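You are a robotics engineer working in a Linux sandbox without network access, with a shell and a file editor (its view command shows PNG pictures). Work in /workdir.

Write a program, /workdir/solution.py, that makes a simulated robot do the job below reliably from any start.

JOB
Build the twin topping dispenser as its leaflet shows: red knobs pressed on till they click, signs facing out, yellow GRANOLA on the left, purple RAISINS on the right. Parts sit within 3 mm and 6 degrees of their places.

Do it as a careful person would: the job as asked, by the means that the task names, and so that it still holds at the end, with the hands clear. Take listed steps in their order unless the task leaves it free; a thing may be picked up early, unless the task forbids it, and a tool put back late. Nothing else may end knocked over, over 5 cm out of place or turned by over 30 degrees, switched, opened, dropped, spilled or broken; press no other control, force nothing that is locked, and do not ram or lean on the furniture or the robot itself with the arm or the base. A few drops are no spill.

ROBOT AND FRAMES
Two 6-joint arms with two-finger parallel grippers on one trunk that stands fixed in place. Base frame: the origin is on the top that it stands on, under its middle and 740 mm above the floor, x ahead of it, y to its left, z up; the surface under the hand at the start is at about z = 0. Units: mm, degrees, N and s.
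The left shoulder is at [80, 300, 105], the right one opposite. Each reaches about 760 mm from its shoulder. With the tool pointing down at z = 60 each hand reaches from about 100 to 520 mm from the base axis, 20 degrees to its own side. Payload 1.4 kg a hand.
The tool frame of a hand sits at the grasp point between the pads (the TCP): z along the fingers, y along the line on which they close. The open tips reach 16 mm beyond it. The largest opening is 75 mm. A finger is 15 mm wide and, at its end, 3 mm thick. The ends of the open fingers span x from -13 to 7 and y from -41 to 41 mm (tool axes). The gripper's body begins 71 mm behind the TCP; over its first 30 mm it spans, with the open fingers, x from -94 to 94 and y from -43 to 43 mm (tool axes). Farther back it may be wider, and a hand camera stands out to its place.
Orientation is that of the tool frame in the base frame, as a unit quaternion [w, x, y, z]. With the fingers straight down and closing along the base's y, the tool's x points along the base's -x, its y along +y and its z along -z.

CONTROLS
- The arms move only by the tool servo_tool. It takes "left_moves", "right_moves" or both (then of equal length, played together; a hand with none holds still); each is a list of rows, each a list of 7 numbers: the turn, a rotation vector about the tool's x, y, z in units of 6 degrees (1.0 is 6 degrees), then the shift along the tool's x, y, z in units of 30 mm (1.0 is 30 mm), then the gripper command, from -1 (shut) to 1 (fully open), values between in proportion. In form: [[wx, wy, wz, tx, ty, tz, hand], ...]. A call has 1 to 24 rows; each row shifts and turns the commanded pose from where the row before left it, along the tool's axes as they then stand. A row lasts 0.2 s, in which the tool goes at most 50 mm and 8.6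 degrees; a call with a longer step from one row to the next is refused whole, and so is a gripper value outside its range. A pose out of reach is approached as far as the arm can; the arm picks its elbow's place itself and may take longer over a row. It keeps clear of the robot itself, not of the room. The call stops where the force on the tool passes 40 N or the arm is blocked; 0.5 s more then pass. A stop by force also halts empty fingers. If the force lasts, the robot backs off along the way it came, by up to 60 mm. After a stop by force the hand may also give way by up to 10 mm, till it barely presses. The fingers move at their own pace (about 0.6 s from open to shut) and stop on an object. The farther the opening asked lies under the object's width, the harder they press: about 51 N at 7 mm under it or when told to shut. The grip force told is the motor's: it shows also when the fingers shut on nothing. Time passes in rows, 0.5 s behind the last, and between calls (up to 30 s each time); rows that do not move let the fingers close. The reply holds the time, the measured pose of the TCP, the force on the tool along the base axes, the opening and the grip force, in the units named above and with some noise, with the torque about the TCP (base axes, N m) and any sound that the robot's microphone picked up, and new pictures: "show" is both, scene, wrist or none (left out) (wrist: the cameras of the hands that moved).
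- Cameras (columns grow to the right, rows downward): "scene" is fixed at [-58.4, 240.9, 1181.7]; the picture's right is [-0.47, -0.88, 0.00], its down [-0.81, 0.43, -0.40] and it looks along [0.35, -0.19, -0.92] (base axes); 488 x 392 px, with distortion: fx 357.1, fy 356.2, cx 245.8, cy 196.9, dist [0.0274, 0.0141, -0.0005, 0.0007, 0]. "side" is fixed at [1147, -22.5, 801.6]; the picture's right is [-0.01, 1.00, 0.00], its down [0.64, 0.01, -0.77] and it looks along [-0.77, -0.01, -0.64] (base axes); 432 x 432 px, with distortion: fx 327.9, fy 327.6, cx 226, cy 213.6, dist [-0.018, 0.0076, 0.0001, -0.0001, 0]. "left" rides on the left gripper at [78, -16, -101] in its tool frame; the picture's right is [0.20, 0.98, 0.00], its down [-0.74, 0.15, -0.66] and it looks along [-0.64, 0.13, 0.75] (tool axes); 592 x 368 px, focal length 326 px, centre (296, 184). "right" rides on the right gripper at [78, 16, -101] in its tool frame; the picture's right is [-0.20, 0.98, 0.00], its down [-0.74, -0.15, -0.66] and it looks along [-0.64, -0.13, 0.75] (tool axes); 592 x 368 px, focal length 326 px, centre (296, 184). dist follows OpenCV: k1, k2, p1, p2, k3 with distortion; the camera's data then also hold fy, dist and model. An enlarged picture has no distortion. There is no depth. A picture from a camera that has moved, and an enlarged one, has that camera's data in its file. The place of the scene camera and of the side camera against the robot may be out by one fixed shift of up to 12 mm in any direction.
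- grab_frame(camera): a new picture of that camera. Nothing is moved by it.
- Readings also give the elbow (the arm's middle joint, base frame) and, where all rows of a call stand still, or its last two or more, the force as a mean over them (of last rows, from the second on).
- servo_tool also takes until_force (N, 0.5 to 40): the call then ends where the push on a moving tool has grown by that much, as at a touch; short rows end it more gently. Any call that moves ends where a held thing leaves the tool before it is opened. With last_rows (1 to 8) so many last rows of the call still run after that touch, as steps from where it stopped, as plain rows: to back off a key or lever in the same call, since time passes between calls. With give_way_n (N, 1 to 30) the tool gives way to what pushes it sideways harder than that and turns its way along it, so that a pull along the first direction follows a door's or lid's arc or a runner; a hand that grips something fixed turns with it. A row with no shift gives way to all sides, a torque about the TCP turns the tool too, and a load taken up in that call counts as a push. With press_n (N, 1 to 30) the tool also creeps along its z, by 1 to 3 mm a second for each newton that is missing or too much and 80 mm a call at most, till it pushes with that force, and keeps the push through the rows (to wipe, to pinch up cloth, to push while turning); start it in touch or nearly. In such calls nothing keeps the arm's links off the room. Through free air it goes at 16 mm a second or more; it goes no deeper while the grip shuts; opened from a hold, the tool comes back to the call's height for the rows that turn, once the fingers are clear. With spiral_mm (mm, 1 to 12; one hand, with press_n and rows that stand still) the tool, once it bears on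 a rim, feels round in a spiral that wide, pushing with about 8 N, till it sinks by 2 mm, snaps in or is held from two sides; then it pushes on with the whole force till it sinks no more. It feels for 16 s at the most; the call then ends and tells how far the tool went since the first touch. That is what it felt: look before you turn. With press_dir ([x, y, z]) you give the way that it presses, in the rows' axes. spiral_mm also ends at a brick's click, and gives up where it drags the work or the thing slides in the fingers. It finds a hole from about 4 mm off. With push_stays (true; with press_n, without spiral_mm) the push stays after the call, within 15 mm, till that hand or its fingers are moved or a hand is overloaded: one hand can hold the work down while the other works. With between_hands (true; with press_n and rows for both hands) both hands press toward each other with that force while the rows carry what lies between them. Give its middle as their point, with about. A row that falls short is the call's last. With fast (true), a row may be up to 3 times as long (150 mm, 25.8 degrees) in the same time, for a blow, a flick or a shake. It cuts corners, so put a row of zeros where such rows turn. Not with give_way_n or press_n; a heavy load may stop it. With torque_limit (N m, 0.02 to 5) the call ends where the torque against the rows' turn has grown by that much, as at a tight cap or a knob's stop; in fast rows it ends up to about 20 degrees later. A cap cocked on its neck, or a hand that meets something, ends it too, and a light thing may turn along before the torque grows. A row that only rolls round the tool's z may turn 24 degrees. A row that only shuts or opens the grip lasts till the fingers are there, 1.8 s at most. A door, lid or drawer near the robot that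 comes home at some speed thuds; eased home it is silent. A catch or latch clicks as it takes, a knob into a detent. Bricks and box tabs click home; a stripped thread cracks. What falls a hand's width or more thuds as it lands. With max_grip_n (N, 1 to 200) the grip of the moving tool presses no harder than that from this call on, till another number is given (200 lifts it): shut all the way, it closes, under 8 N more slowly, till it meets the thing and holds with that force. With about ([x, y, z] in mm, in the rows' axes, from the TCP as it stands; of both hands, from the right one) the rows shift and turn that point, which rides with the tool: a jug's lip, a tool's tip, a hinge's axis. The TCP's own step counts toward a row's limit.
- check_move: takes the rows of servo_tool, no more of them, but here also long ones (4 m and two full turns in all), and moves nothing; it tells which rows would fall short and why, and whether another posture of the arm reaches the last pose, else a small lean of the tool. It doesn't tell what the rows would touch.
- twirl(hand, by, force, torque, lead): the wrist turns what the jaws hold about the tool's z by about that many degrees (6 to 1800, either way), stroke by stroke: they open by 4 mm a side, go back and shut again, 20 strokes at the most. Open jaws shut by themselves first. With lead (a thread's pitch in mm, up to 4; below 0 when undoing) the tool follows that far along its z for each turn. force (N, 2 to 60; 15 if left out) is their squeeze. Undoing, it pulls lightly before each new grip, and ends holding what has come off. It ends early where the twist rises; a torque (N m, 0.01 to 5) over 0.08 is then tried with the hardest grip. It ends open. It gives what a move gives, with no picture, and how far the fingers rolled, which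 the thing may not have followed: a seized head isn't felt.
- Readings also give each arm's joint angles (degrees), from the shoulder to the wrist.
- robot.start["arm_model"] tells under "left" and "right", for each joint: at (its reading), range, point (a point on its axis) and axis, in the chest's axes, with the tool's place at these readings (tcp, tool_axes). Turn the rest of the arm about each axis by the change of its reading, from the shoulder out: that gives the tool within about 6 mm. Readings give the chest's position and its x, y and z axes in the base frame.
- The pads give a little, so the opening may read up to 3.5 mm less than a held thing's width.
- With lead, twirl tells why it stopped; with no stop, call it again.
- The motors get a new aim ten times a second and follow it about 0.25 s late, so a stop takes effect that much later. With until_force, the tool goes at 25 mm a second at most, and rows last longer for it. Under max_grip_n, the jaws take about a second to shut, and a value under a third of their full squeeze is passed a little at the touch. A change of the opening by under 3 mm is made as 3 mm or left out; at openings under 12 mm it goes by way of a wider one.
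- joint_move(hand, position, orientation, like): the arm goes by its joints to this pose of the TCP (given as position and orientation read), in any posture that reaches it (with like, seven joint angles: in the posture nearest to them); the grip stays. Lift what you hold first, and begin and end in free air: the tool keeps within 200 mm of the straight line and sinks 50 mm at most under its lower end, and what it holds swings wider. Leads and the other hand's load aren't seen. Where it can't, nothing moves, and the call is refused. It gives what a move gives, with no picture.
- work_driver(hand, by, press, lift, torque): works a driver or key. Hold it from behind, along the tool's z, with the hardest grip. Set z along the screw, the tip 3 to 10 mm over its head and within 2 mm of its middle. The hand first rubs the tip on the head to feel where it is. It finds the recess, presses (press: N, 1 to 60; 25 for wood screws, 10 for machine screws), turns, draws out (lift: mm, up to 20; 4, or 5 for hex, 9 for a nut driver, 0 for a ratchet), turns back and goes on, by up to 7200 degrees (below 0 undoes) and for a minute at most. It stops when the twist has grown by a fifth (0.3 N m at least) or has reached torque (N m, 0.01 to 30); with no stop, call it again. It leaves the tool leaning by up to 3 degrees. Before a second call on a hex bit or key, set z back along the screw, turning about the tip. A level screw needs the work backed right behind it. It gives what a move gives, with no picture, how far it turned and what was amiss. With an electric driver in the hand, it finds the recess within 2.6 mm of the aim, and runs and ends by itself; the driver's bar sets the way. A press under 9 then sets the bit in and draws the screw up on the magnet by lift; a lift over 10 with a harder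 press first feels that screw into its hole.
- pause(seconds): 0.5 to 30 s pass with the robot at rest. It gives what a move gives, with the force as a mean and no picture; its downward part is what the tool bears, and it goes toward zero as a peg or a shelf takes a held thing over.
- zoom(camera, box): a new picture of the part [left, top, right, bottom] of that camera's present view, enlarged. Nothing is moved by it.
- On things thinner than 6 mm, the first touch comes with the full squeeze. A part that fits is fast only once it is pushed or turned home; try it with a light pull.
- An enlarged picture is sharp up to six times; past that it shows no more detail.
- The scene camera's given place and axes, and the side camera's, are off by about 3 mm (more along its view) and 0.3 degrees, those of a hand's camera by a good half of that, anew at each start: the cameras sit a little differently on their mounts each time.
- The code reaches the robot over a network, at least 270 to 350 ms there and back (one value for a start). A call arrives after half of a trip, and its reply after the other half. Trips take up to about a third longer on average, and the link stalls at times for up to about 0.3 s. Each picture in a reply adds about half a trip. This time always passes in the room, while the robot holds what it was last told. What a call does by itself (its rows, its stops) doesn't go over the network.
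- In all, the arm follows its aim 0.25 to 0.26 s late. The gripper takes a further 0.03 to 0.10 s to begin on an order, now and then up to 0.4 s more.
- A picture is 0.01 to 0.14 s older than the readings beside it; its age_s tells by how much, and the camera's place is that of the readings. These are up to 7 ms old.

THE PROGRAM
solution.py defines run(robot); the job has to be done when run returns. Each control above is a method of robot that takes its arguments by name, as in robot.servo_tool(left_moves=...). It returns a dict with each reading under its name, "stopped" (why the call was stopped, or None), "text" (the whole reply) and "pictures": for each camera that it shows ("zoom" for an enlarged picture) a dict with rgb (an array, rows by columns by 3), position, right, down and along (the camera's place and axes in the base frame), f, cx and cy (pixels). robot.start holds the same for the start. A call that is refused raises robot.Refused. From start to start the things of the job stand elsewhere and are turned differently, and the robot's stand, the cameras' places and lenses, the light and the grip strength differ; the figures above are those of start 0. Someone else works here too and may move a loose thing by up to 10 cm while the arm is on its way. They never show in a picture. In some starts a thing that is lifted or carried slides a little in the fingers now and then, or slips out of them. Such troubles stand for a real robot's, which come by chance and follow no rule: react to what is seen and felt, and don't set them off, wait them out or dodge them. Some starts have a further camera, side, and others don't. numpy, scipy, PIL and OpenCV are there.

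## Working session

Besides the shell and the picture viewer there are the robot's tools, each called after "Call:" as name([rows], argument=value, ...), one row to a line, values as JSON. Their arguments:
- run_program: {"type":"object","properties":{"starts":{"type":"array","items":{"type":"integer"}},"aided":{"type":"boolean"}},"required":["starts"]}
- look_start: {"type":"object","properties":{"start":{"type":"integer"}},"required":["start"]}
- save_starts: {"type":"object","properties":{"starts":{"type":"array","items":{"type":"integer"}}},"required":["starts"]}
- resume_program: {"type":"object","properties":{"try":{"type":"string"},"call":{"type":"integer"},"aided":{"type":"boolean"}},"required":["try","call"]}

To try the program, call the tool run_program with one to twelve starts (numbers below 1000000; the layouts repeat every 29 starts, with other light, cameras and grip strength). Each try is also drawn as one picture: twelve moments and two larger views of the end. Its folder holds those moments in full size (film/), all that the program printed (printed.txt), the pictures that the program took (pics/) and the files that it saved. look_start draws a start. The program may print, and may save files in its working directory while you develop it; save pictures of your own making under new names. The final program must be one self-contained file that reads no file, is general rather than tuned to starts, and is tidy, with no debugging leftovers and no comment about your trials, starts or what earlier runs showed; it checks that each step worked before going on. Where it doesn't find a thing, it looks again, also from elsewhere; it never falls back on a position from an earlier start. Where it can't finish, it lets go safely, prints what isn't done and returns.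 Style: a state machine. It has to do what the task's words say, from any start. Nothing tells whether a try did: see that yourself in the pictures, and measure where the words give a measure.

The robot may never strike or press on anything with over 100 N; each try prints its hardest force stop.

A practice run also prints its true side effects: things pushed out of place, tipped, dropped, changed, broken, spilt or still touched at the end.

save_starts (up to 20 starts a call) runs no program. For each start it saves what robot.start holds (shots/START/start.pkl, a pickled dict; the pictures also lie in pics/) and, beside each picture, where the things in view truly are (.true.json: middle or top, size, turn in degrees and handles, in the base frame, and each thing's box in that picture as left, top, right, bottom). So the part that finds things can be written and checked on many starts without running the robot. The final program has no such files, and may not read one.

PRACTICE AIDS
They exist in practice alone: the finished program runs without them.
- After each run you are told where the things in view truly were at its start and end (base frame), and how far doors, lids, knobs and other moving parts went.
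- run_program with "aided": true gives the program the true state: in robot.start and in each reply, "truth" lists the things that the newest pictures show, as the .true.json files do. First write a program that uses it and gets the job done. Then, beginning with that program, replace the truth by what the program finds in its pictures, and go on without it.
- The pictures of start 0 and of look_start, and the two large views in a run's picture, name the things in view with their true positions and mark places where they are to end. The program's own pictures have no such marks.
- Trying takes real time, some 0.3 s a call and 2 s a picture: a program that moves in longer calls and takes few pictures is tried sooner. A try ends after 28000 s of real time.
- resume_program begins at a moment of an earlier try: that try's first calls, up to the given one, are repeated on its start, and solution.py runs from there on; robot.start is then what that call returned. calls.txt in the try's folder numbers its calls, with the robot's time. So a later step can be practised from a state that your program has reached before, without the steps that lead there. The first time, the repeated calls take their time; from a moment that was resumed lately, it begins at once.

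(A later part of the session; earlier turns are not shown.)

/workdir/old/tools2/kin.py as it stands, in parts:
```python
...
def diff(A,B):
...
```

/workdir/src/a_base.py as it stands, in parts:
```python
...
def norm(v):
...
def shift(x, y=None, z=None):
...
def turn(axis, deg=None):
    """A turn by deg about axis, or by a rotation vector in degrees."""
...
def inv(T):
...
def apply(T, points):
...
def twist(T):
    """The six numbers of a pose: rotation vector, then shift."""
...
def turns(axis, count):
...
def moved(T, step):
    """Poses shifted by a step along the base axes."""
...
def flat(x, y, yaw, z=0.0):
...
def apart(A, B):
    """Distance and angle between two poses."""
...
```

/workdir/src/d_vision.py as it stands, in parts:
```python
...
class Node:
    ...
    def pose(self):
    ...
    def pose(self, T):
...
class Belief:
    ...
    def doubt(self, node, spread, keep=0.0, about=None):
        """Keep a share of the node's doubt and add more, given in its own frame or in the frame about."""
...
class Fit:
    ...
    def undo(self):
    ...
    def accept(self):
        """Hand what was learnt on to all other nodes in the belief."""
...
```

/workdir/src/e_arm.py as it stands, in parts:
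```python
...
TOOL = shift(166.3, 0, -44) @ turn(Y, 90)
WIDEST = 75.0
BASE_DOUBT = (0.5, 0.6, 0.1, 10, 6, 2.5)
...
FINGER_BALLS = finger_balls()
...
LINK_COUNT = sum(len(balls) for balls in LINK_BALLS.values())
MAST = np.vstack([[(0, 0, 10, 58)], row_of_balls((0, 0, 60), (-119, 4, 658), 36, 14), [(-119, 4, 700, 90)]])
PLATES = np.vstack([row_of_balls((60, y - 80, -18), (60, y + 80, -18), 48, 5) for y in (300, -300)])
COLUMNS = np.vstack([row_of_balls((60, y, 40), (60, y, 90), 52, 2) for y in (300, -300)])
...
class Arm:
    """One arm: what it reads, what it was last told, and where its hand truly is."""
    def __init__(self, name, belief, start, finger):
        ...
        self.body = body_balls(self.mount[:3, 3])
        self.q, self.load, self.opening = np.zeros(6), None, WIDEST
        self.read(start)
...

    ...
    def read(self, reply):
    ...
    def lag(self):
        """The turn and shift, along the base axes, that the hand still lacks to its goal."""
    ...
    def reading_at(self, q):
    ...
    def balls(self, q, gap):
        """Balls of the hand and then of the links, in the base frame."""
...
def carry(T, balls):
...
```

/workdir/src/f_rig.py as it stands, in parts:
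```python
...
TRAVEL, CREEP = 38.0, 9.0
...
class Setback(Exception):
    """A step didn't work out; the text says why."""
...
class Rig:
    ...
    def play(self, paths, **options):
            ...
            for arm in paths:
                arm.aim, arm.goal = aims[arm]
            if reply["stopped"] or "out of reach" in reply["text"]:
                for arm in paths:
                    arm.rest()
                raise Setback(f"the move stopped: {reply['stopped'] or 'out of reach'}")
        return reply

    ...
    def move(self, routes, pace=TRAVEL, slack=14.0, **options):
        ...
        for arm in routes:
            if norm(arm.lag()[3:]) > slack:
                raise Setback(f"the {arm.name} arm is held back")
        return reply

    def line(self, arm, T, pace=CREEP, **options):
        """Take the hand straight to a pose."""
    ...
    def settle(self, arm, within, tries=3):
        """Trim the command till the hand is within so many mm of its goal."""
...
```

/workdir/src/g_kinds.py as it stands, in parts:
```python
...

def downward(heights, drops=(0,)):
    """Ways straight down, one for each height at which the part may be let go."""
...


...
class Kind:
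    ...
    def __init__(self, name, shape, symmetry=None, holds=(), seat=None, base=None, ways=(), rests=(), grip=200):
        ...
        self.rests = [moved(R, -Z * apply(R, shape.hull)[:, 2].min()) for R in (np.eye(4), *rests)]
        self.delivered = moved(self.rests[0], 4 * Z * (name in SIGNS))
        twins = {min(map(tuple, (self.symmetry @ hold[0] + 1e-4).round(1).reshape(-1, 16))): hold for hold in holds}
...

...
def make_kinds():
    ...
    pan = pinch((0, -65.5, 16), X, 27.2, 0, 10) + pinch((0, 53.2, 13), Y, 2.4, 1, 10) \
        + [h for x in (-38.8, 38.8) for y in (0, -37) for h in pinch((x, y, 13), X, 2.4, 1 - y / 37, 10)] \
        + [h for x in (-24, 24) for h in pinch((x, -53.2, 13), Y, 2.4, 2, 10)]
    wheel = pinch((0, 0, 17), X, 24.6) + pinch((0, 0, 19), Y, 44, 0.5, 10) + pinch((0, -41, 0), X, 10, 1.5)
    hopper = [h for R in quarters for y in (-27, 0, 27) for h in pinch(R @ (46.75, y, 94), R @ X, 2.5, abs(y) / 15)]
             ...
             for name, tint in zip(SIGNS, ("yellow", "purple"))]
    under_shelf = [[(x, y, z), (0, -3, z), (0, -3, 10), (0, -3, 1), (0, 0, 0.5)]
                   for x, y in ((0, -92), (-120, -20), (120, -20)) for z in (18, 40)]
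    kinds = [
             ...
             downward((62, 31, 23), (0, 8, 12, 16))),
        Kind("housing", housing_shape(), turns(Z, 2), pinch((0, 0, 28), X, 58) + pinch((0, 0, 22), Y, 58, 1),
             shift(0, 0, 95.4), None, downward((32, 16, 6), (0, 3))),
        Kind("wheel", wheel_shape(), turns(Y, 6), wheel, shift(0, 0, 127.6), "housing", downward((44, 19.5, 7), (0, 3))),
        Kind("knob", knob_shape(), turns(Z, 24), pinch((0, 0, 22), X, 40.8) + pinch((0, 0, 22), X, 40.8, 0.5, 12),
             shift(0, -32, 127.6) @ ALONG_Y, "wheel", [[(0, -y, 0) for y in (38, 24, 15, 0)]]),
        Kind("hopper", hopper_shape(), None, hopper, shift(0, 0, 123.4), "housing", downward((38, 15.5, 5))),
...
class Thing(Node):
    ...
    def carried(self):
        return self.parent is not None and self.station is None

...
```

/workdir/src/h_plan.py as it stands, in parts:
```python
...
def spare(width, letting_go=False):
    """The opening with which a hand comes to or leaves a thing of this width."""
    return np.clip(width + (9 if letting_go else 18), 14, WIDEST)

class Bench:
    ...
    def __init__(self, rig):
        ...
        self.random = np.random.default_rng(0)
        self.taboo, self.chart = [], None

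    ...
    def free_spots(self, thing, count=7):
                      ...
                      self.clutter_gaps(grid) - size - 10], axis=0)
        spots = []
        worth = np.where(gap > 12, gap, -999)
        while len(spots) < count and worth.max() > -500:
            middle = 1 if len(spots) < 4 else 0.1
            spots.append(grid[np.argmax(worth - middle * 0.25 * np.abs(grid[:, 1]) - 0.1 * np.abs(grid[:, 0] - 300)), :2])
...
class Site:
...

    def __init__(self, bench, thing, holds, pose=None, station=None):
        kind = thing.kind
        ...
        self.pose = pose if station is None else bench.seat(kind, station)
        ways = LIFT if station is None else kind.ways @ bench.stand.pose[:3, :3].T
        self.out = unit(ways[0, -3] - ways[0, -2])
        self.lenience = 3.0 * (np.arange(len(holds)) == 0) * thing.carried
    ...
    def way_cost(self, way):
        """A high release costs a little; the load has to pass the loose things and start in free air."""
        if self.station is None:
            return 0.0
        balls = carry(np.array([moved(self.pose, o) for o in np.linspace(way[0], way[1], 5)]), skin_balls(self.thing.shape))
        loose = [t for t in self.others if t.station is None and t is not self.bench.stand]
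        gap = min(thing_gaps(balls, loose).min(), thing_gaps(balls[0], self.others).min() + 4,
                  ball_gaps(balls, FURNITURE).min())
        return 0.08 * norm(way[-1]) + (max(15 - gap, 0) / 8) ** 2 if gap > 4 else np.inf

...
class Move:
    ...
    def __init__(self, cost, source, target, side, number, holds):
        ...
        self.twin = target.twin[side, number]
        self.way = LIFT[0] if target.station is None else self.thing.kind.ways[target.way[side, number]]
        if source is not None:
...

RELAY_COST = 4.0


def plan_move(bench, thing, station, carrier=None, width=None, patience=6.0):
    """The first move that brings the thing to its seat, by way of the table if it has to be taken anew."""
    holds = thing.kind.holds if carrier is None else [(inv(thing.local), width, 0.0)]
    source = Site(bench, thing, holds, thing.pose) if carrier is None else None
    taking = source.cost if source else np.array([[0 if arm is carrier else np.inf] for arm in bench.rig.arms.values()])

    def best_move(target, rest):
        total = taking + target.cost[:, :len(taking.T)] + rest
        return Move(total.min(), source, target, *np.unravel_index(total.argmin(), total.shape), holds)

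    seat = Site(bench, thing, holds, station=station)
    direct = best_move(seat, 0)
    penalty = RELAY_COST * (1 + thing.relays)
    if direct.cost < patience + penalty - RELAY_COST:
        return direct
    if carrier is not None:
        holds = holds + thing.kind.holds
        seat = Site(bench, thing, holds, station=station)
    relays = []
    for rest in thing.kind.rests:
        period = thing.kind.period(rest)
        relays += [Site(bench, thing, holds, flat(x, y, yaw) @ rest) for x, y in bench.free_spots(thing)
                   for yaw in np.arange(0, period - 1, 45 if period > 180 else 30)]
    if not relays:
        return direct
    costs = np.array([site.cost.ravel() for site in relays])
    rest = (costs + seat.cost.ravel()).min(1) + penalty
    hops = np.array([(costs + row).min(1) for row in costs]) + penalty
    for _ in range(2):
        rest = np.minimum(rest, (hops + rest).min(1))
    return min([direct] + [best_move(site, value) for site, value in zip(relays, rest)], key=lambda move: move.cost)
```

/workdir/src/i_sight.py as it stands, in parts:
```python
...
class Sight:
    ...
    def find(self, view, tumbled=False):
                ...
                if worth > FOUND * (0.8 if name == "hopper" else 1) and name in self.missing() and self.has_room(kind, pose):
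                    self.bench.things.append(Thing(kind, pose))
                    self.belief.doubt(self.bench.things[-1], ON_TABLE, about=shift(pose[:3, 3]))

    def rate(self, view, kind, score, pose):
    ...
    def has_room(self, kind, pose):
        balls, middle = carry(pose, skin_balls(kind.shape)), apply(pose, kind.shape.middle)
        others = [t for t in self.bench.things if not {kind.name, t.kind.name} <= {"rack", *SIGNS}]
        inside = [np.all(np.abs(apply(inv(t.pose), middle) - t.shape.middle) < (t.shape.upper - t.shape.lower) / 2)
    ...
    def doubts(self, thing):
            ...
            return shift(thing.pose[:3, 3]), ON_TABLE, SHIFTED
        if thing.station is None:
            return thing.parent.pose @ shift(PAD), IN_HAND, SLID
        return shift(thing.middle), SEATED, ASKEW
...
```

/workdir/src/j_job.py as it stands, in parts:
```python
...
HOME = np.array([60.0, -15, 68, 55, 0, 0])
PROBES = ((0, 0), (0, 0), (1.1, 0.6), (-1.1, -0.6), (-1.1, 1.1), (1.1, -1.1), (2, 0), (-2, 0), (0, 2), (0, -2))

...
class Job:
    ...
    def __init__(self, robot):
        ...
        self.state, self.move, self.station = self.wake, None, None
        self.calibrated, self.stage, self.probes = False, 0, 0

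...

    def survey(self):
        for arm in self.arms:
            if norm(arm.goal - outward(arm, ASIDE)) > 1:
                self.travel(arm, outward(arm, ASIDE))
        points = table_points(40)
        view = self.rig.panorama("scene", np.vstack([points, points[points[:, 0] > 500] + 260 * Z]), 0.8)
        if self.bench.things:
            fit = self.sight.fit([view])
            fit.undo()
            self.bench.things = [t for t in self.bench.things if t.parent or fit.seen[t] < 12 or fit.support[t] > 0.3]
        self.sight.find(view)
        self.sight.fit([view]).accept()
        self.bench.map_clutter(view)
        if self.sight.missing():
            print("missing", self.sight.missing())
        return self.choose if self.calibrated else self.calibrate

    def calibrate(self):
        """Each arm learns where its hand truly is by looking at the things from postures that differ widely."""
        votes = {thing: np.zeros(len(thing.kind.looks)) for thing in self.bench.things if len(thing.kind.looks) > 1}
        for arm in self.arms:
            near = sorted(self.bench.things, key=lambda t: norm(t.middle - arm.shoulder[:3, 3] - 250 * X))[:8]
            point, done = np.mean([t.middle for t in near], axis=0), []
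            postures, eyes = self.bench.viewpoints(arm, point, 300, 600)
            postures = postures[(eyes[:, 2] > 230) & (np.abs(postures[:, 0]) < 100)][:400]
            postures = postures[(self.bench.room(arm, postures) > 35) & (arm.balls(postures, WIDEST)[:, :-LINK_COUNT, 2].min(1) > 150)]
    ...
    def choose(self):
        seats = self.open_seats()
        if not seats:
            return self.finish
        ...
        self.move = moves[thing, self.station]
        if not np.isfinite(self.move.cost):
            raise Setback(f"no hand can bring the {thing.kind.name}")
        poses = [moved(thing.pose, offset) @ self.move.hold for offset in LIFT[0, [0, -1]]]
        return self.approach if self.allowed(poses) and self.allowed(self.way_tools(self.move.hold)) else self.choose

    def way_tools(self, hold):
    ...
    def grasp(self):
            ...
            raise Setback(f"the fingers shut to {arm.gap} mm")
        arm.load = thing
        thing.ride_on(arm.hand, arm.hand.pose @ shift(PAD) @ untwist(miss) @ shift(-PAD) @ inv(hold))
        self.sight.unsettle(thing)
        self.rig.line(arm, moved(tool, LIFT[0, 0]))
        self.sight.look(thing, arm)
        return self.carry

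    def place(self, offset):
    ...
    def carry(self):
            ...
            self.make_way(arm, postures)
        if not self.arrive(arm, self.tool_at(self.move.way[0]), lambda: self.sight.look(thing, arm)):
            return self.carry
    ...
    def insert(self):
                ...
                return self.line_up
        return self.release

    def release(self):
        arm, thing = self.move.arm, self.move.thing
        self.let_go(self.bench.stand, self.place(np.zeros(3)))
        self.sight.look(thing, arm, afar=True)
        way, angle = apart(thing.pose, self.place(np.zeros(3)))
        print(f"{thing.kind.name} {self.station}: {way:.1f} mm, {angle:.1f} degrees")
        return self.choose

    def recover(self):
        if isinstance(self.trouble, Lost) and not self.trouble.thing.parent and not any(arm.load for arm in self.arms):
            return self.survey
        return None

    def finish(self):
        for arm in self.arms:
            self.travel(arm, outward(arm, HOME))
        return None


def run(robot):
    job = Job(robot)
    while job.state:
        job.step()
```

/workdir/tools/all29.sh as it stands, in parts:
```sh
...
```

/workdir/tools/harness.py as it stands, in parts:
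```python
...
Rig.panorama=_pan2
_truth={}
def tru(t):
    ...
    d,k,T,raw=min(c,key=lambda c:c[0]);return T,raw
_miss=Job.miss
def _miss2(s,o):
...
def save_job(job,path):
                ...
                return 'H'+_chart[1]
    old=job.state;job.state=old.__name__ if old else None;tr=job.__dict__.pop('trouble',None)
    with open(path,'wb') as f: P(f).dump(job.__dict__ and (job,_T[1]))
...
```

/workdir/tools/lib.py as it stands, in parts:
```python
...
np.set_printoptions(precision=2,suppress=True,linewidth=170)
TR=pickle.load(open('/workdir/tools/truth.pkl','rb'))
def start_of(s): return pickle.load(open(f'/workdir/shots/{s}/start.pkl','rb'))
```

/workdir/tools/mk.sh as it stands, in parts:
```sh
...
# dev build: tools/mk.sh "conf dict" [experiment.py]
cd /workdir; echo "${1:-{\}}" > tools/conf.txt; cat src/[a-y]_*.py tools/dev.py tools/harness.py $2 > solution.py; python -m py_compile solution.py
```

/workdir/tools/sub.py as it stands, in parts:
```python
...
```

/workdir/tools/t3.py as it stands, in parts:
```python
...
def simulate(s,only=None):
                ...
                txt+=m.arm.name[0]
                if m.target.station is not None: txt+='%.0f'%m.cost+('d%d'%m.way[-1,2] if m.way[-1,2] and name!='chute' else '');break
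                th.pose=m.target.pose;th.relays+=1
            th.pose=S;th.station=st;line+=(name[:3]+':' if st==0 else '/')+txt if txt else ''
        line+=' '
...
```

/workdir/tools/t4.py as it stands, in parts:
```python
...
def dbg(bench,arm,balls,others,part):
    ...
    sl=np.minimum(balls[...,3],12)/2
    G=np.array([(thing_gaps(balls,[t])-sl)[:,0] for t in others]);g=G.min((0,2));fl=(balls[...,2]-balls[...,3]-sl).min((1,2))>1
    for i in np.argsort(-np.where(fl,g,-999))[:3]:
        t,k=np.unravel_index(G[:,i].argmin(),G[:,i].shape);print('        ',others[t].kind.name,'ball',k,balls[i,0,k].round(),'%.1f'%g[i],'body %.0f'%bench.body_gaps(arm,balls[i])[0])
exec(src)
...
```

```bash
cd /workdir; python - <<'E'
exec(open('/workdir/tools/sub.py').read())
sub('tools/t4.py',"'body %.0f'%bench.body_gaps(arm,balls[i])[0])","'body %.0f'%bench.body_gaps(arm,balls[i])[0],[round(ball_gaps(balls[i,0,:-LINK_COUNT],o).min()) for o in (MAST,PLATES,COLUMNS,balls[i,0,-LINK_COUNT:][:7])])")
sub('tools/t4.py',"g=G.min((0,2));","g=np.minimum(G.min((0,2)),bench.body_gaps(arm,balls)[:,0]-3);")
import pickle
T=pickle.load(open('/workdir/tools/truth.pkl','rb'))
print([(s,*map(int,T[s][0]['centre'][:2]),int(T[s][0]['yaw'])) for s in range(29)])
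E
for a in "2 pan 1" "3 pan 1" "4 pan 1" "6 pan 1" "19 pan 1" "2 housing 1" "3 knob 1"; do echo "== $a"; python tools/t4.py $a | sed -n '/^seat/,$p' | grep -v "^   \[\]" | grep -v " 1 0 gap" | awk 'NR>1' | awk '/ball/{n++; if(n>1) next} /gap/{n=0} {print}'; done; cat tools/x1.py | head -40
```

```text
[(0, 334, 2, -93), (1, 290, -342, 178), (2, 328, -203, -94), (3, 233, 67, -177), (4, 342, -323, -94), (5, 302, -46, -89), (6, 327, -163, -80), (7, 267, -58, -83), (8, 344, -24, -89), (9, 306, -353, 87), (10, 226, -101, -104), (11, 258, 0, -93), (12, 223, 82, -18), (13, 322, 51, -88), (14, 327, 225, 93), (15, 256, 62, -148), (16, 209, 49, 4), (17, 287, -4, 87), (18, 295, -110, -88), (19, 325, -310, -90), (20, 332, 129, -88), (21, 325, 90, -90), (22, 287, 48, 89), (23, 333, -34, -90), (24, 248, 43, 170), (25, 323, 77, -90), (26, 289, -61, -89), (27, 325, -110, -90), (28, 311, -64, -91)]
== 2 pan 1
         stand ball 34 [ 268. -217.   18.    2.] -0.9 body 24 [176, 50, 38, 190]
    left 0 95 gap 0 -0.9 floor 8 fits 6 gap&floor 0 all 0
         stand ball 2 [ 275. -218.   15.    2.] -1.6 body 27 [165, 31, 51, 50]
    right 0 398 gap 0 -1.6 floor 335 fits 194 gap&floor 0 all 0
== 3 pan 1
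         stand ball 22 [193. 113. 106.  10.] -4.5 body -1 [129, 66, 13, -1]
    left 0 196 gap 0 -4.5 floor 147 fits 95 gap&floor 0 all 0
         stand ball 64 [102.  98. 103.  17.] -5.3 body 32 [63, 54, 78, 197]
    right 0 151 gap 0 -4.8 floor 80 fits 67 gap&floor 0 all 0
== 4 pan 1
         housing ball 96 [ 254. -114.   23.   46.] -52.7 body 109 [246, 128, 123, 219]
    left 0 27 gap 0 -16.9 floor 0 fits 0 gap&floor 0 all 0
         stand ball 22 [ 291. -357.  106.   10.] 1.3 body 5 [311, 63, 19, 3]
    right 0 417 gap 4 1.3 floor 338 fits 197 gap&floor 4 all 4
    right 1 4 gap 0 -2.1 floor 4 fits 4 gap&floor 0 all 0
== 6 pan 1
         stand ball 73 [ 289. -163.   92.   17.] -15.7 body 117 [171, 145, 131, 226]
    left 0 92 gap 0 -15.7 floor 19 fits 9 gap&floor 0 all 0
         stand ball 33 [ 295. -284.   15.    2.] -1.6 body 6 [245, 44, 20, 23]
    right 0 510 gap 0 -1.6 floor 432 fits 248 gap&floor 0 all 0
== 19 pan 1
         stand ball 97 [ 362. -190.   71.   44.] -43.6 body 147 [322, 213, 207, 231]
    left 0 38 gap 0 -16.9 floor 0 fits 0 gap&floor 0 all 0
         stand ball 33 [ 273. -424.   15.    2.] -1.6 body 24 [342, 28, 49, 47]
    right 0 497 gap 0 -1.6 floor 402 fits 237 gap&floor 0 all 0
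== 2 housing 1
         stand ball 42 [ 308. -306.  124.    4.] 11.8 body 50 [245, 88, 64, 232]
    left 0 18 gap 4 11.8 floor 14 fits 18 gap&floor 4 all 4
    left 1 4 gap 4 19.4 floor 4 fits 4 gap&floor 4 all 4
         stand ball 36 [ 317. -304.  121.    2.] 16.1 body 56 [255, 138, 74, 53]
    right 0 44 gap 41 16.1 floor 44 fits 44 gap&floor 41 all 41
    right 1 41 gap 41 24.6 floor 41 fits 41 gap&floor 41 all 41
   ['11 w58 z[0, 10, -2] c9.1 d0', '10 w58 z[0, 10, 0] c10.1 d0']
   ['18 w58 z[0, 3, -10] c0.0 d0', '17 w58 z[0, 5, -9] c0.0 d0', '16 w58 z[0, 6, -8] c0.0 d0', '15 w58 z[0, 7, -7] c0.0 d0', '19 w58 z[0, 2, -10] c0.1 d0', '14 w58 z[0, 8, -6] c0.2 d0', '13 w58 z[0, 9, -5] c0.9 d0', '20 w58 z[0, 0, -10] c1.7 d0']
== 3 knob 1
def run(robot):
    rig=Rig(robot);rng=np.random.default_rng(1);out=[];A=list(rig.arms.values())
    rig.move({a:[lifted(a.q,VIA_POSTURES[0],1),outward(a,HOME)] for a in A})
    P={'left':np.array([70,45,70,20,10,20.]),'right':np.array([-70,0,105,55,20,-40.])}
    rig.move({a:[P[a.name]] for a in A})
    def go(dz,n=1,tag=''):
        paths={}
        for a in A:
            T=a.reading_at(a.goal);paths[a]=[inverse(inv(a.shoulder)@moved(T,np.asarray(dz,float)*(k+1)/n)) for k in range(n)]
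        r=_play(rig,paths);out.append((tag,dz,n,r['t'],[(a.goal,a.q,a.lag(),a.force) for a in A]))
    for dz in [10,0,0,0,-10,0,0,0]+[1]*6+[-1]*6+[0,0,2,-2,2,-2,3,-3,3,-3,0,0,5,-5,5,-5]: go(Z*dz,1,'z')
    for dz in [10,-10,10,-10,-10,10]: go(Z*dz,5,'slow');go(Z*0,1,'slow');go(Z*0,6,'slow')
    for dz in [10,0,0,-10,0,0]+[1]*5+[-1]*5+[2,-2,2,-2]: go(X*dz,1,'x')
    pickle.dump(out,open('probe.pkl','wb'))Traceback (most recent call last):
  File "/workdir/tools/t4.py", line 30, in <module>
    print('seat');show(Site(b,th,th.kind.holds,station=st))
                  ^^^^
NameError: name 'show' is not defined
```

```bash
cd /workdir; python - <<'E'
exec(open('/workdir/tools/sub.py').read())
sub('g','''[[(x, y, z), (0, -3, z), (0, -3, 10), (0, -3, 1), (0, 0, 0.5)]
                   for x, y in ((0, -92), (-120, -20), (120, -20)) for z in (18, 40)]''','''[[(x, y, z), (0, -3, z), (0, -3, 10), (0, -3, drop), (0, 0, drop)]
                   for x, y in ((0, -92), (-120, -20), (120, -20)) for z in (18, 40) for drop in (0.5, 3)]''')
sub('g','''pinch((x, y, 13), X, 2.4, 1 - y / 37, 10)''','''pinch((x, y, 14), X, 2.4, 1 - y / 37, 10)''')
sub('g','''"wheel", [[(0, -y, 0) for y in (38, 24, 15, 0)]]),''','''"wheel", [[(0, -y, 0) for y in (38, 24, 15, 0)]], [turn(X, 61)]),''')
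E
time bash tools/all29.sh tools/t3.py pan knob | awk '{printf "%s %s %s | ", $1,$2,$3} NR%4==0{print ""}'
```

```text
0 pan:l0d3/r2d0 kno:l0/l0 | 1 pan:r4d0/rr3d3 kno:r0/rr1 | 2 pan:rr1d0/XXX kno:r0/rr0 | 3 pan:ll1d0/XXX kno:l0/ll0 | 
4 pan:r1d0/XXX kno:r2/rr0 | 5 pan:ll1d0/rr0d0 kno:r1/r1 | 6 pan:lr0d0/XXX kno:r0/l1 | 7 pan:l2d0/r1d0 kno:r1/r1 | 
8 pan:l5d3/l1d0 kno:l0/l1 | 9 pan:rr2d0/rr3d3 kno:rr0/rr0 | 10 pan:r3d0/r2d0 kno:ll0/l1 | 11 pan:l2d0/rr2d0 kno:r1/r1 | 
12 pan:lr1d0/r0d0 kno:lr0/lr0 | 13 pan:ll1d0/r1d0 kno:l0/l1 | 14 pan:rl2d0/ll2d0 kno:lr0/ll0 | 15 pan:l1d0/rl2d0 kno:l0/l2 | 
16 pan:rr1d0/lr0d0 kno:r2/r1 | 17 pan:r7d0/ll2d0 kno:rr0/rr0 | 18 pan:l1d0/rr1d0 kno:r1/l1 | 19 pan:rr3d3/XXX kno:rr0/rr0 | 
20 pan:l1d0/l1d0 kno:l0/l0 | 21 pan:l1d0/r5d3 kno:l0/l0 | 22 pan:r4d3/ll2d0 kno:rr0/rl0 | 23 pan:l4d0/rr1d0 kno:l1/l1 | 
24 pan:l2d0/l1d0 kno:l1/l1 | 25 pan:ll1d0/r2d0 kno:l0/l1 | 26 pan:l2d0/rr1d0 kno:r1/r1 | 27 pan:rr1d0/rr0d0 kno:r1/r1 | 
28 pan:l3d0/r4d3 kno:l1/l1 | 
real	1m2.779s
user	2m2.850s
sys	0m0.598s
```

```bash
cd /workdir; for a in "2 pan 1" "3 pan 1" "4 pan 1" "6 pan 1" "19 pan 1" ; do echo "== $a"; python tools/t4.py $a | sed -n '/^seat/,$p' | grep -v " 1 0 gap" | awk 'NR>1' | awk '/ball/{n++; if(n>1) next} /gap/{n=0} {print}' | cut -c1-170; done
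```

```text
== 2 pan 1
         stand ball 31 [ 276. -218.   20.    2.] 2.4 body 25 [176, 52, 39, 189]
    left 0 190 gap 6 2.4 floor 16 fits 16 gap&floor 2 all 0
         stand ball 53 [ 279. -244.  112.   10.] 0.2 body 29 [165, 33, 51, 48]
    right 0 794 gap 0 0.2 floor 668 fits 413 gap&floor 0 all 0
   []
   []
== 3 pan 1
         stand ball 22 [193. 113. 109.  10.] -4.4 body -1 [129, 67, 13, -2]
    left 0 390 gap 0 -3.7 floor 293 fits 204 gap&floor 0 all 0
         stand ball 65 [83. 97. 87. 17.] -4.8 body 32 [63, 55, 78, 197]
    right 0 302 gap 0 -4.4 floor 162 fits 166 gap&floor 0 all 0
   []
   []
== 4 pan 1
         housing ball 96 [ 254. -114.   23.   46.] -52.7 body 109 [246, 128, 123, 219]
    left 0 54 gap 0 -14.5 floor 0 fits 0 gap&floor 0 all 0
         stand ball 22 [ 291. -357.  109.   10.] 1.4 body 5 [312, 65, 19, 2]
    right 0 830 gap 8 1.4 floor 673 fits 422 gap&floor 8 all 8
    right 1 6 gap 0 -1.5 floor 6 fits 6 gap&floor 0 all 0
   []
   []
== 6 pan 1
         stand ball 73 [ 289. -163.   95.   17.] -13.3 body 118 [172, 146, 132, 226]
    left 0 184 gap 0 -13.3 floor 38 fits 18 gap&floor 0 all 0
         stand ball 53 [ 289. -215.  112.   10.] 0.2 body 31 [174, 35, 48, 45]
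    right 0 1020 gap 0 0.2 floor 864 fits 526 gap&floor 0 all 0
   []
   []
== 19 pan 1
         stand ball 97 [ 362. -190.   71.   44.] -43.6 body 147 [322, 213, 207, 231]
    left 0 76 gap 0 -14.5 floor 0 fits 0 gap&floor 0 all 0
         stand ball 22 [ 279. -398.  112.   10.] 0.2 body 27 [343, 31, 49, 45]
    right 0 994 gap 0 0.2 floor 804 fits 514 gap&floor 0 all 0
   []
   []
```

```bash
cd /workdir
cat > /tmp/e.py <<'E'
exec(open('/workdir/tools/sub.py').read())
sub('g','return self.parent is not None and self.station is None','return self.parent is not None and not isinstance(self.parent, Thing)')
sub('i','''        if thing.station is None:
            return thing.parent.pose''','''        if thing.carried:
            return thing.parent.pose''')
sub('g','''[[(x, y, z), (0, -3, z), (0, -3, 10), (0, -3, drop), (0, 0, drop)]
                   for x, y in ((0, -92), (-120, -20), (120, -20)) for z in (18, 40) for drop in (0.5, 3)]''',
'''[[(x, y, z), (0, end - 3, z), (0, end - 3, 10), (0, end - 3, drop), (0, end, drop)]
                   for x, y in ((0, -92), (-120, -30), (120, -30)) for z in (18, 40) for end, drop in ((0, 0.5), (-22, 2.5))]''')
sub('g','def downward(','''def pushes(point, lowest):
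    """Holds in which the fingertips, a little apart, stand before a point to push it along y."""
    finger = FINGER_BALLS + (0, NARROWEST / 2, 0, 0)
    holds = []
    for lean, side, roll in itertools.product(range(0, 61, 15), range(-40, 41, 20), turns(Z, 8)):
        tool = turn(X, 180 + lean) @ turn(Y, side) @ roll
        x, y, z, r = carry(tool, np.vstack([finger, finger * (1, -1, 1, 1)])).T
        rise = lowest - (z - r).min()
        first = np.argmax(np.where(z + rise - r < 2 * point[2] - lowest, y + r, -np.inf))
        holds.append((moved(tool, (point[0] - x[first], point[1] - 1 - y[first] - r[first], rise)), 0.0, 0.0))
    return holds


def downward(''')
sub('e','WIDEST = 75.0','WIDEST, NARROWEST = 75.0, 14.0')
sub('h','18), 14, WIDEST)','18), NARROWEST, WIDEST)')
sub('h','''    def __init__(self, bench, thing, holds, pose=None, station=None):''','''    def __init__(self, bench, thing, holds, pose=None, station=None, ways=None):''')
sub('h','''        ways = LIFT if station is None else kind.ways @ bench.stand.pose[:3, :3].T
''','''        self.own_ways = ways is None and station is not None
        self.ways = ways = kind.ways if self.own_ways else LIFT if ways is None else ways
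        if station is not None:
            ways = ways @ bench.stand.pose[:3, :3].T
''')
sub('h','''        if self.station is None:
            return 0.0
        balls = carry''','''        if not self.own_ways:
            return 0.0
        balls = carry''')
sub('h','loose = [t for t in self.others if t.station is None and t is not self.bench.stand]','loose = [t for t in self.others if t.parent is None and t is not self.bench.stand]')
sub('h','''        return 0.08 * norm(way[-1]) + (max''','''        return 0.08 * way[-1, 2] + 0.25 * norm(way[-1, :2]) + (max''')
sub('h','self.way = LIFT[0] if target.station is None else self.thing.kind.ways[target.way[side, number]]','self.way = target.ways[target.way[side, number]]')
sub('h','RELAY_COST = 4.0','''RELAY_COST = 4.0
PUSH_WAY = np.array([[(0, -32, 20), (0, -32, 0), (0, -16, 0), (0, 0, 0)]], float)


def plan_push(bench, thing):
    """The move in which a hand pushes a pan home by its tab."""
    holds = pushes((0, thing.shape.lower[1], 14), 8)
    site = Site(bench, thing, holds, station=thing.station, ways=PUSH_WAY)
    return Move(site.cost.min(), None, site, *np.unravel_index(site.cost.argmin(), site.cost.shape), holds)''')
sub('tools/t3.py',"txt+='%.0f'%m.cost+('d%d'%m.way[-1,2] if m.way[-1,2] and name!='chute' else '');break","txt+='%.0f'%m.cost+('d%d'%m.way[-1,2] if m.way[-1,2]>1 and name!='chute' else '');break")
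sub('tools/t3.py',"th.pose=S;th.station=st;","th.ride_on(b.stand,S);th.station=st\n            if name=='pan' and txt: m=plan_push(b,th);txt+='P%s%.0f'%(m.arm.name[0],m.cost)\n            ")
E
python /tmp/e.py; time bash tools/all29.sh tools/t3.py pan housing| awk '{printf "%s %s %s | ", $1,$2,$3} NR%3==0{print ""}'
```

```text
0 pan:l1Pl0/r2Pr0 hou:l0/r2 | 1 pan:r5Pr0/rr3Pr1 hou:r1/r1 | 2 pan:rr1Pr0/r10d2Pr0 hou:r1/XXX | 
3 pan:ll1Pl0/ll8d2Pl0 hou:l0/l0 | 4 pan:r1Pr0/rr8d2Pr0 hou:r0/r2 | 5 pan:ll1Pr0/rr0Pr0 hou:l0/r0 | 
6 pan:lr1Plinf/r8d2Pr0 hou:r1/rr0 | 7 pan:l2Pr0/r1Pl0 hou:r1/r0 | 8 pan:l5Plinf/l1Pr0 hou:r0/r1 | 
9 pan:rr2Pr1/rr3Plinf hou:r2/r0 | 10 pan:r4Pr0/r3Pl0 hou:l1/r1 | 11 pan:l2Pr0/rr2Pl0 hou:l0/r0 | 
12 pan:lr1Pr0/r0Pr0 hou:l1/r0 | 13 pan:ll1Pl0/r1Pr0 hou:l0/l0 | 14 pan:rl2Plinf/ll2Plinf hou:l0/ll0 | 
15 pan:l1Pl0/r9d2Pr0 hou:l0/l0 | 16 pan:rr1Pr0/lr0Pr0 hou:r0/l1 | 17 pan:r7Pr0/ll2Pr0 hou:r1/l1 | 
18 pan:l1Pr0/rr1Pl0 hou:l0/r4d3 | 19 pan:r8d2Plinf/r9d2Pr0 hou:r2/XXX | 20 pan:l1Pl3/l1Plinf hou:l0/l0 | 
21 pan:l1Pr0/r5Pl2 hou:l0/r0 | 22 pan:r4Plinf/ll2Pl0 hou:r0/l2 | 23 pan:l4Pl0/rr1Pr0 hou:l0/r0 | 
24 pan:l2Pl0/l1Pl0 hou:r0/l0 | 25 pan:ll1Pr0/r2Pr0 hou:l0/l0 | 26 pan:l2Pr0/rr1Pl0 hou:l0/r0 | 
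27 pan:rr1Pr0/rr0Plinf hou:r0/r0 | 28 pan:l3Pl0/r4Pl0 hou:l0/r1 | 
real	0m41.357s
user	1m16.167s
sys	0m0.651s
```

```bash
cd /workdir; for a in "2 housing 1" "19 housing 1" ; do echo "== $a"; python tools/t4.py $a | sed -n '1,/^seat/p' | grep -v " 1 0 gap" | awk '/ball/{n++; if(n>1) next} /gap/{n=0} {print}' | cut -c1-170; done
```

```text
== 2 housing 1
source [ 156. -331.    0.]
         stand ball 26 [ 206. -325.  137.   12.] -39.9 body -37 [148, 12, -28, 227]
    left 0 7 gap 0 -39.9 floor 1 fits 7 gap&floor 0 all 0
         cover ball 26 [ 235. -421.   20.   12.] -3.4 body -0 [294, 20, 12, 29]
    right 0 31 gap 0 -3.0 floor 16 fits 31 gap&floor 0 all 0
   []
   []
seat
== 19 housing 1
source [ 153. -269.    0.]
         stand ball 26 [ 203. -271.  131.   12.] -22.6 body -20 [101, 13, -9, 236]
    left 0 8 gap 0 -12.3 floor 3 fits 8 gap&floor 0 all 0
         knob ball 98 [162. -78. 100.  44.] -14.0 body -11 [120, 5, 3, 3]
    right 0 30 gap 0 -12.9 floor 20 fits 30 gap&floor 0 all 0
   []
   []
seat
```

```bash
cd /workdir; cat > /tmp/e.py <<'E'
exec(open('/workdir/tools/sub.py').read())
sub('g','''    wheel = pinch(''','''    housing = pinch((0, 0, 28), X, 58) + pinch((0, 0, 22), Y, 58, 1) + pinch((27.5, 0, 33), X, 3, 4) \\
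        + [h for x in (-15, 15) for h in pinch((x, 27.5, 34), Y, 3, 6, 10)]
    wheel = pinch(''')
sub('g','''turns(Z, 2), pinch((0, 0, 28), X, 58) + pinch((0, 0, 22), Y, 58, 1),
             shift(0, 0, 95.4), None,''','''turns(Z, 2), housing, shift(0, 0, 95.4), None,''')
sub('h','PUSH_WAY = ','''

def plan_push(bench, thing, short):
    """The move in which a hand pushes a pan home by its tab."""
    holds, start = pushes((0, thing.shape.lower[1], 14), 8), -short - 6
    way = np.array([(0, start, 20), (0, start, 0), (0, start / 2, 0), (0, 0, 0)])
    site = Site(bench, thing, holds, station=thing.station, ways=way[None])
''','    return Move(site.cost.min()')
sub('tools/t3.py',"m=plan_push(b,th)","m=plan_push(b,th,4-m.way[-1,1])")
E
python /tmp/e.py; time bash tools/all29.sh tools/t3.py pan housing| grep -E "inf|XXX|^ 2 |^19"
```

```text
 2 pan:rr1Pr0/r10d2Pr0  hou:r1/r5       4s
 6 pan:lr1Plinf/r8d2Pr0  hou:r1/rr0       6s
 9 pan:rr2Pr0/rr3Plinf  hou:r2/r0       3s
19 pan:r8d2Plinf/r9d2Pr0  hou:r2/r8       6s
22 pan:r4Plinf/ll2Pl0  hou:r0/l2       3s
real	0m47.325s
user	1m26.211s
sys	0m0.734s
```

```bash
cd /workdir; cat > /tmp/e.py <<'E'
exec(open('/workdir/tools/sub.py').read())
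sub('h','def plan_move(','''def plan_move(bench, thing, station, carrier=None, width=None, patience=6.0):
    """The first move that brings the thing to its seat, by way of the table if it has to be taken anew.
    With no station, the move that puts it on a free spot."""
    holds = thing.kind.holds if carrier is None else [(inv(thing.local), width, 0.0)]
    source = Site(bench, thing, holds, thing.pose) if carrier is None else None
    taking = source.cost if source else np.array([[0 if arm is carrier else np.inf] for arm in bench.rig.arms.values()])

    def best_move(target, rest):
        total = taking + target.cost[:, :len(taking.T)] + rest
        return Move(total.min(), source, target, *np.unravel_index(total.argmin(), total.shape), holds)

    def spots():
        return [Site(bench, thing, holds, flat(x, y, yaw) @ rest) for x, y in bench.free_spots(thing)
                for rest in thing.kind.perches for period in [thing.kind.period(rest)]
                for yaw in np.arange(0, period - 1, 45 if period > 180 else 30)]

    if station is None:
        return min((best_move(site, 0) for site in spots()), key=lambda move: move.cost)
    seat = Site(bench, thing, holds, station=station)
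    direct = best_move(seat, 0)
    penalty = RELAY_COST * (1 + thing.relays)
    if direct.cost < patience + penalty - RELAY_COST or np.isinf(taking).all():
        return direct
    if carrier is not None:
        holds = holds + thing.kind.holds
        seat = Site(bench, thing, holds, station=station)
    relays = spots()
    costs = np.array([site.cost.ravel() for site in relays])
    rest = (costs + seat.cost.ravel()).min(1) + penalty
    hops = np.array([(costs + row).min(1) for row in costs]) + penalty
    for _ in range(2):
        rest = np.minimum(rest, (hops + rest).min(1))
    return min([direct] + [best_move(site, value) for site, value in zip(relays, rest)], key=lambda move: move.cost)


def plan_clearing(bench, plan, cost, thing, station):
    """A move that takes away the loose part which makes a plan cost so much, or None."""
    bench.busy = np.array([thing.middle, apply(bench.seat(thing.kind, station), thing.shape.middle)])
    options = []
    for blocker in [t for t in bench.things if t is not thing and t.parent is None and t.kind.holds and t.relays < 3]:
        if np.linalg.norm(bench.busy - blocker.middle, axis=1).min() < 150 + blocker.shape.radius:
            things, bench.things = bench.things, [t for t in bench.things if t is not blocker]
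            eased, bench.things = plan().cost, things
            if eased + 2 * RELAY_COST < cost:
                move = plan_move(bench, blocker, None)
                options.append((eased + move.cost + 2 * RELAY_COST, move))
    total, move = min(options, key=lambda pair: pair[0], default=(np.inf, None))
    return move if total < cost else None
''','')
sub('h','''        spots = []
        worth = np.where(gap > 12, gap, -999)
        while len(spots) < count and worth.max() > -500:''','''        spots = []
        worth = np.where(gap > min(12, gap.max() - 1), gap, -999)
        worth -= np.maximum(200 - np.linalg.norm(grid[:, None, :2] - self.busy[:, :2], axis=2).min(1, initial=999), 0)
        while len(spots) < count and worth.max() > -500:''')
sub('h','self.taboo, self.chart = [], None','self.taboo, self.chart, self.lost, self.busy = [], None, [], np.zeros((0, 3))')
sub('g','''        self.delivered = ''','''        self.perches = self.rests
        self.delivered = ''')

sub('i','''                    self.bench.things.append(Thing(kind, pose))
                    self.belief.doubt(self.bench.things[-1], ON_TABLE, about=shift(pose[:3, 3]))
''','''                    self.add(kind, pose)

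    def add(self, kind, pose):
        """Put a thing on the bench; a lost one of its kind comes back with all that rides on it."""
        thing = next((t for t in self.bench.lost if t.kind is kind), None) or Thing(kind, pose)
        if thing in self.bench.lost:
            self.bench.lost.remove(thing)
            if kind.name == "stand":
                pose = min((pose @ look for look in kind.looks), key=lambda T: apart(T, thing.pose)[1])
        thing.ride_on(None, pose)
        self.bench.things.append(thing)
        self.unsettle(thing)

    def forget(self, thing):
        self.bench.things.remove(thing)
        self.bench.lost.append(thing)
        thing.station = None
''')
sub('i','''        others = [t for t in self.bench.things if not {kind.name, t.kind.name} <= {"rack", *SIGNS}]''','''        others = [t for t in self.bench.things if not {kind.name, t.kind.name} <= {"rack", *SIGNS} and t.parent not in self.bench.lost]''')

sub('f','''                arm.aim, arm.goal = aims[arm]
''','''                arm.aim, arm.goal = aims[arm]
                arm.trail = [*arm.trail, *np.asarray(paths[arm])[first:first + 24]][-60:]
''')
sub('e','self.q, self.load, self.opening = np.zeros(6), None, WIDEST','self.q, self.load, self.opening, self.trail = np.zeros(6), None, WIDEST, []')

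sub('j','    def survey(self):','''    def survey(self):
        """With the arms out of the way, find the things that are new or no longer where they were."""
        for arm in self.arms:
            goal = outward(arm, ASIDE if arm.load is None else HOME)
            if norm(arm.goal - goal) > 1:
                self.travel(arm, goal)
        points = table_points(40)
        view = self.rig.panorama("scene", np.vstack([points, points[points[:, 0] > 500] + 260 * Z]), 0.8)
        if self.bench.things:
            fit = self.sight.fit([view])
            fit.undo()
            for thing in [t for t in self.bench.things if t.parent is None and fit.seen[t] > 12 and fit.support[t] < 0.3]:
                self.sight.forget(thing)
        self.sight.find(view)
        if self.sight.missing():
            self.sight.find(view, tumbled=True)
        self.sight.fit([view]).accept()
        self.bench.map_clutter(view)
        if self.sight.missing():
            print("missing", self.sight.missing())
        if not self.calibrated:
            return self.calibrate
        return self.choose if self.move is None or self.move.arm.load is None else self.carry

''','    def calibrate(')
sub('j','''        if not np.isfinite(self.move.cost):
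            raise Setback(f"no hand can bring the {thing.kind.name}")
        poses = [moved(thing.pose, offset) @ self.move.hold for offset in LIFT[0, [0, -1]]]
        return self.approach if self.allowed(poses) and self.allowed(self.way_tools(self.move.hold)) else self.choose
''','''        return self.begin(lambda: plan_move(self.bench, thing, self.station), self.approach, self.choose)

    def begin(self, plan, onward, again):
        """Go on with the planned move, or first with one that makes room for it."""
        thing = self.move.thing
        if self.move.cost > CRAMPED:
            clearing = plan_clearing(self.bench, plan, self.move.cost, thing, self.station)
            if clearing:
                self.move, self.station, onward = clearing, None, self.approach
        if not np.isfinite(self.move.cost):
            raise Setback(f"no hand can bring the {thing.kind.name} to its place")
        move = self.move
        taking = [moved(move.thing.pose, offset) @ move.hold for offset in LIFT[0, [0, -1]]]
        return onward if self.allowed(self.way_tools(move.hold)) and (onward != self.approach or self.allowed(taking)) else again
''')
sub('j','''        seats = self.open_seats()
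        if not seats:''','''        self.bench.busy = np.zeros((0, 3))
        for pan in self.bench.all("pan"):
            if pan.station is not None and not self.sits(pan):
                return self.plan_shove(pan)
        seats = self.open_seats()
        if not seats:''')
sub('j','''        self.rig.line(arm, moved(tool, LIFT[0, 0]))
        self.sight.look(thing, arm)
        return self.carry
''','''        self.rig.line(arm, moved(tool, lift))
        self.sight.look(thing, arm)
        return self.carry
''')
sub('j','''        arm.load = thing
''','''        arm.load, lift = thing, LIFT[0, 0] if thing.parent is None else self.bench.stand.pose[:3, :3] @ thing.kind.ways[0, -3]
''')
sub('j','''        if not self.arrive(arm, self.tool_at(self.move.way[0]), lambda: self.sight.look(thing, arm)):''','''        way, angle = apart(thing.pose, self.place(self.move.way[-3]))
        if seated and way < 15 and angle < 15:
            self.stage = len(self.move.way) - 3
        elif not self.arrive(arm, self.tool_at(self.move.way[0]), lambda: self.sight.look(thing, arm)):''')
sub('j','''        return self.release

''','''        self.rig.settle(arm, 1.2, 2)
        return self.release

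''')
sub('j','    def release(self):','''    def release(self):
        self.let_go(self.bench.stand, self.place(self.move.way[-1] * (1, 1, 0)))
        return self.inspect

    def sits(self, thing):
        seat = self.bench.seat(thing.kind, thing.station)
        way, angle = apart(thing.kind.twin(thing.pose, seat), seat)
        return way < 2.4 and angle < 3.5

    def inspect(self):
        """A part that doesn't sit is taken up again, but a pan that lies in its rails is pushed home."""
        arm, thing = self.move.arm, self.move.thing
        for _ in range(2):
            self.sight.look(thing, arm, afar=True)
            if self.sits(thing):
                break
        seat = self.bench.seat(thing.kind, thing.station)
        error = twist(inv(seat) @ thing.kind.twin(thing.pose, seat))
        print(f"{thing.kind.name} {self.station}: {error.round(1)}")
        if not self.sits(thing):
            self.count_setback()
            if thing.kind.name != "pan" or np.abs(error[[0, 1, 2, 3, 5]]).max() > 2.5:
                thing.station = None
        return self.choose

    def shortness(self, pan):
        return -(inv(self.bench.seat(pan.kind, pan.station)) @ pan.pose)[1, 3]

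    def plan_shove(self, pan):
        self.move, self.station = plan_push(self.bench, pan, self.shortness(pan)), pan.station
        return self.begin(lambda: plan_push(self.bench, pan, self.shortness(pan)), self.shove, self.choose)

    def shove(self):
        arm, pan, way = self.move.arm, self.move.thing, self.move.way
        tools = self.way_tools(self.move.hold)
        self.make_way(arm, [self.posture(arm, tools[1])])
        arm.opening = NARROWEST
        if not self.arrive(arm, tools[0], lambda: self.sight.look(pan, arm)):
            return self.choose
        self.rig.settle(arm, 1.5, 2)
        self.sight.look(pan, arm)
        for offset in (way[1], way[-1] + 2 * Y):
            self.rig.line(arm, self.place(offset) @ self.move.hold, 6)
            self.rig.settle(arm, 1.5, 3)
        pan.pose = self.place(np.zeros(3))
        self.sight.unsettle(pan)
        for offset in (way[1], way[0]):
            self.rig.line(arm, self.place(offset) @ self.move.hold)
        return self.inspect

    # -------- setbacks and the end

    def count_setback(self):
        done = sum(t.station is not None for t in self.bench.things)
        self.setbacks[done] = self.setbacks.get(done, 0) + 1
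        return self.setbacks[done]

    def back_off(self, arm):
        """Stop pressing on whatever holds the arm back, and go some way back along its trail."""
        if arm.load is None and arm.gap < arm.opening + 3:
            arm.opening = max(arm.opening, float(spare(self.move.width if self.move else WIDEST)))
        trail = np.array([*arm.trail, arm.q])
        places = arm.reading_at(trail)[:, :3, 3]
        nearest = np.argmin(np.linalg.norm(places[:-1] - places[-1], axis=1)) if arm.trail else 0
        back = trail[nearest::-1]
        way = np.cumsum(np.linalg.norm(np.diff(places[nearest::-1], axis=0, prepend=places[-1:]), axis=1))
        enough = (way > 15) & (self.bench.room(arm, back) > 6) | (way > 70)
        arm.goal, arm.trim = arm.q, np.zeros(6)
        self.rig.grip(arm, arm.opening)
        self.rig.move({arm: back[:np.argmax(enough) + 1 if enough.any() else None]}, CREEP, slack=25)

    def recover(self):
        if self.count_setback() > PATIENCE:
            return self.give_up
        arm = self.move.arm if self.move else None
        if isinstance(self.trouble, Lost) and self.trouble.thing in self.bench.things:
            thing = self.trouble.thing
            if arm and thing is arm.load:
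                arm.load = None
            self.sight.forget(thing)
        for each in self.arms:
            if each.jolted or each is arm and self.bench.room(each, each.q[None])[0] < 6:
                self.back_off(each)
                each.jolted = False
        return self.survey

    def give_up(self):
        return None

    def finish(self):
        for arm in self.arms:
            self.travel(arm, outward(arm, HOME))
        return None
''','\n\ndef run(')
sub('j','self.calibrated, self.stage, self.probes = False, 0, 0','self.calibrated, self.stage, self.probes, self.setbacks = False, 0, 0, {}')
sub('j','PROBES = ','CRAMPED, PATIENCE = 14.0, 8\nPROBES = ')
sub('e','self.q, self.load, self.opening, self.trail = np.zeros(6), None, WIDEST, []','self.q, self.load, self.opening, self.trail, self.jolted = np.zeros(6), None, WIDEST, [], False')
sub('f','''                    arm.rest()
''','''                    arm.rest()
                    arm.jolted = True
''')
sub('f','''            if norm(arm.lag()[3:]) > slack:
''','''            if norm(arm.lag()[3:]) > slack:
                arm.jolted = True
''')
sub('tools/harness.py','''tr=job.__dict__.pop('trouble',None)''','''tr=job.__dict__.pop('trouble',None)''')
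sub('tools/harness.py','''_truth={}''','','_miss=Job.miss')
E
python /tmp/e.py; tools/mk.sh "dict(stop='knob')"; OMP_NUM_THREADS=1 python tools/t3.py '[6]' pan
```

```text
{'stand': 0, 'rack': 0, 'leaflet': 0, 'pan': 640, 'chute': 40, 'housing': 320, 'wheel': 200, 'knob': 80, 'hopper': 960, 'granola': 160, 'raisins': 160, 'cover': 200}
 6 pan:lr1Plinf/r8d2Pr0         4s
```

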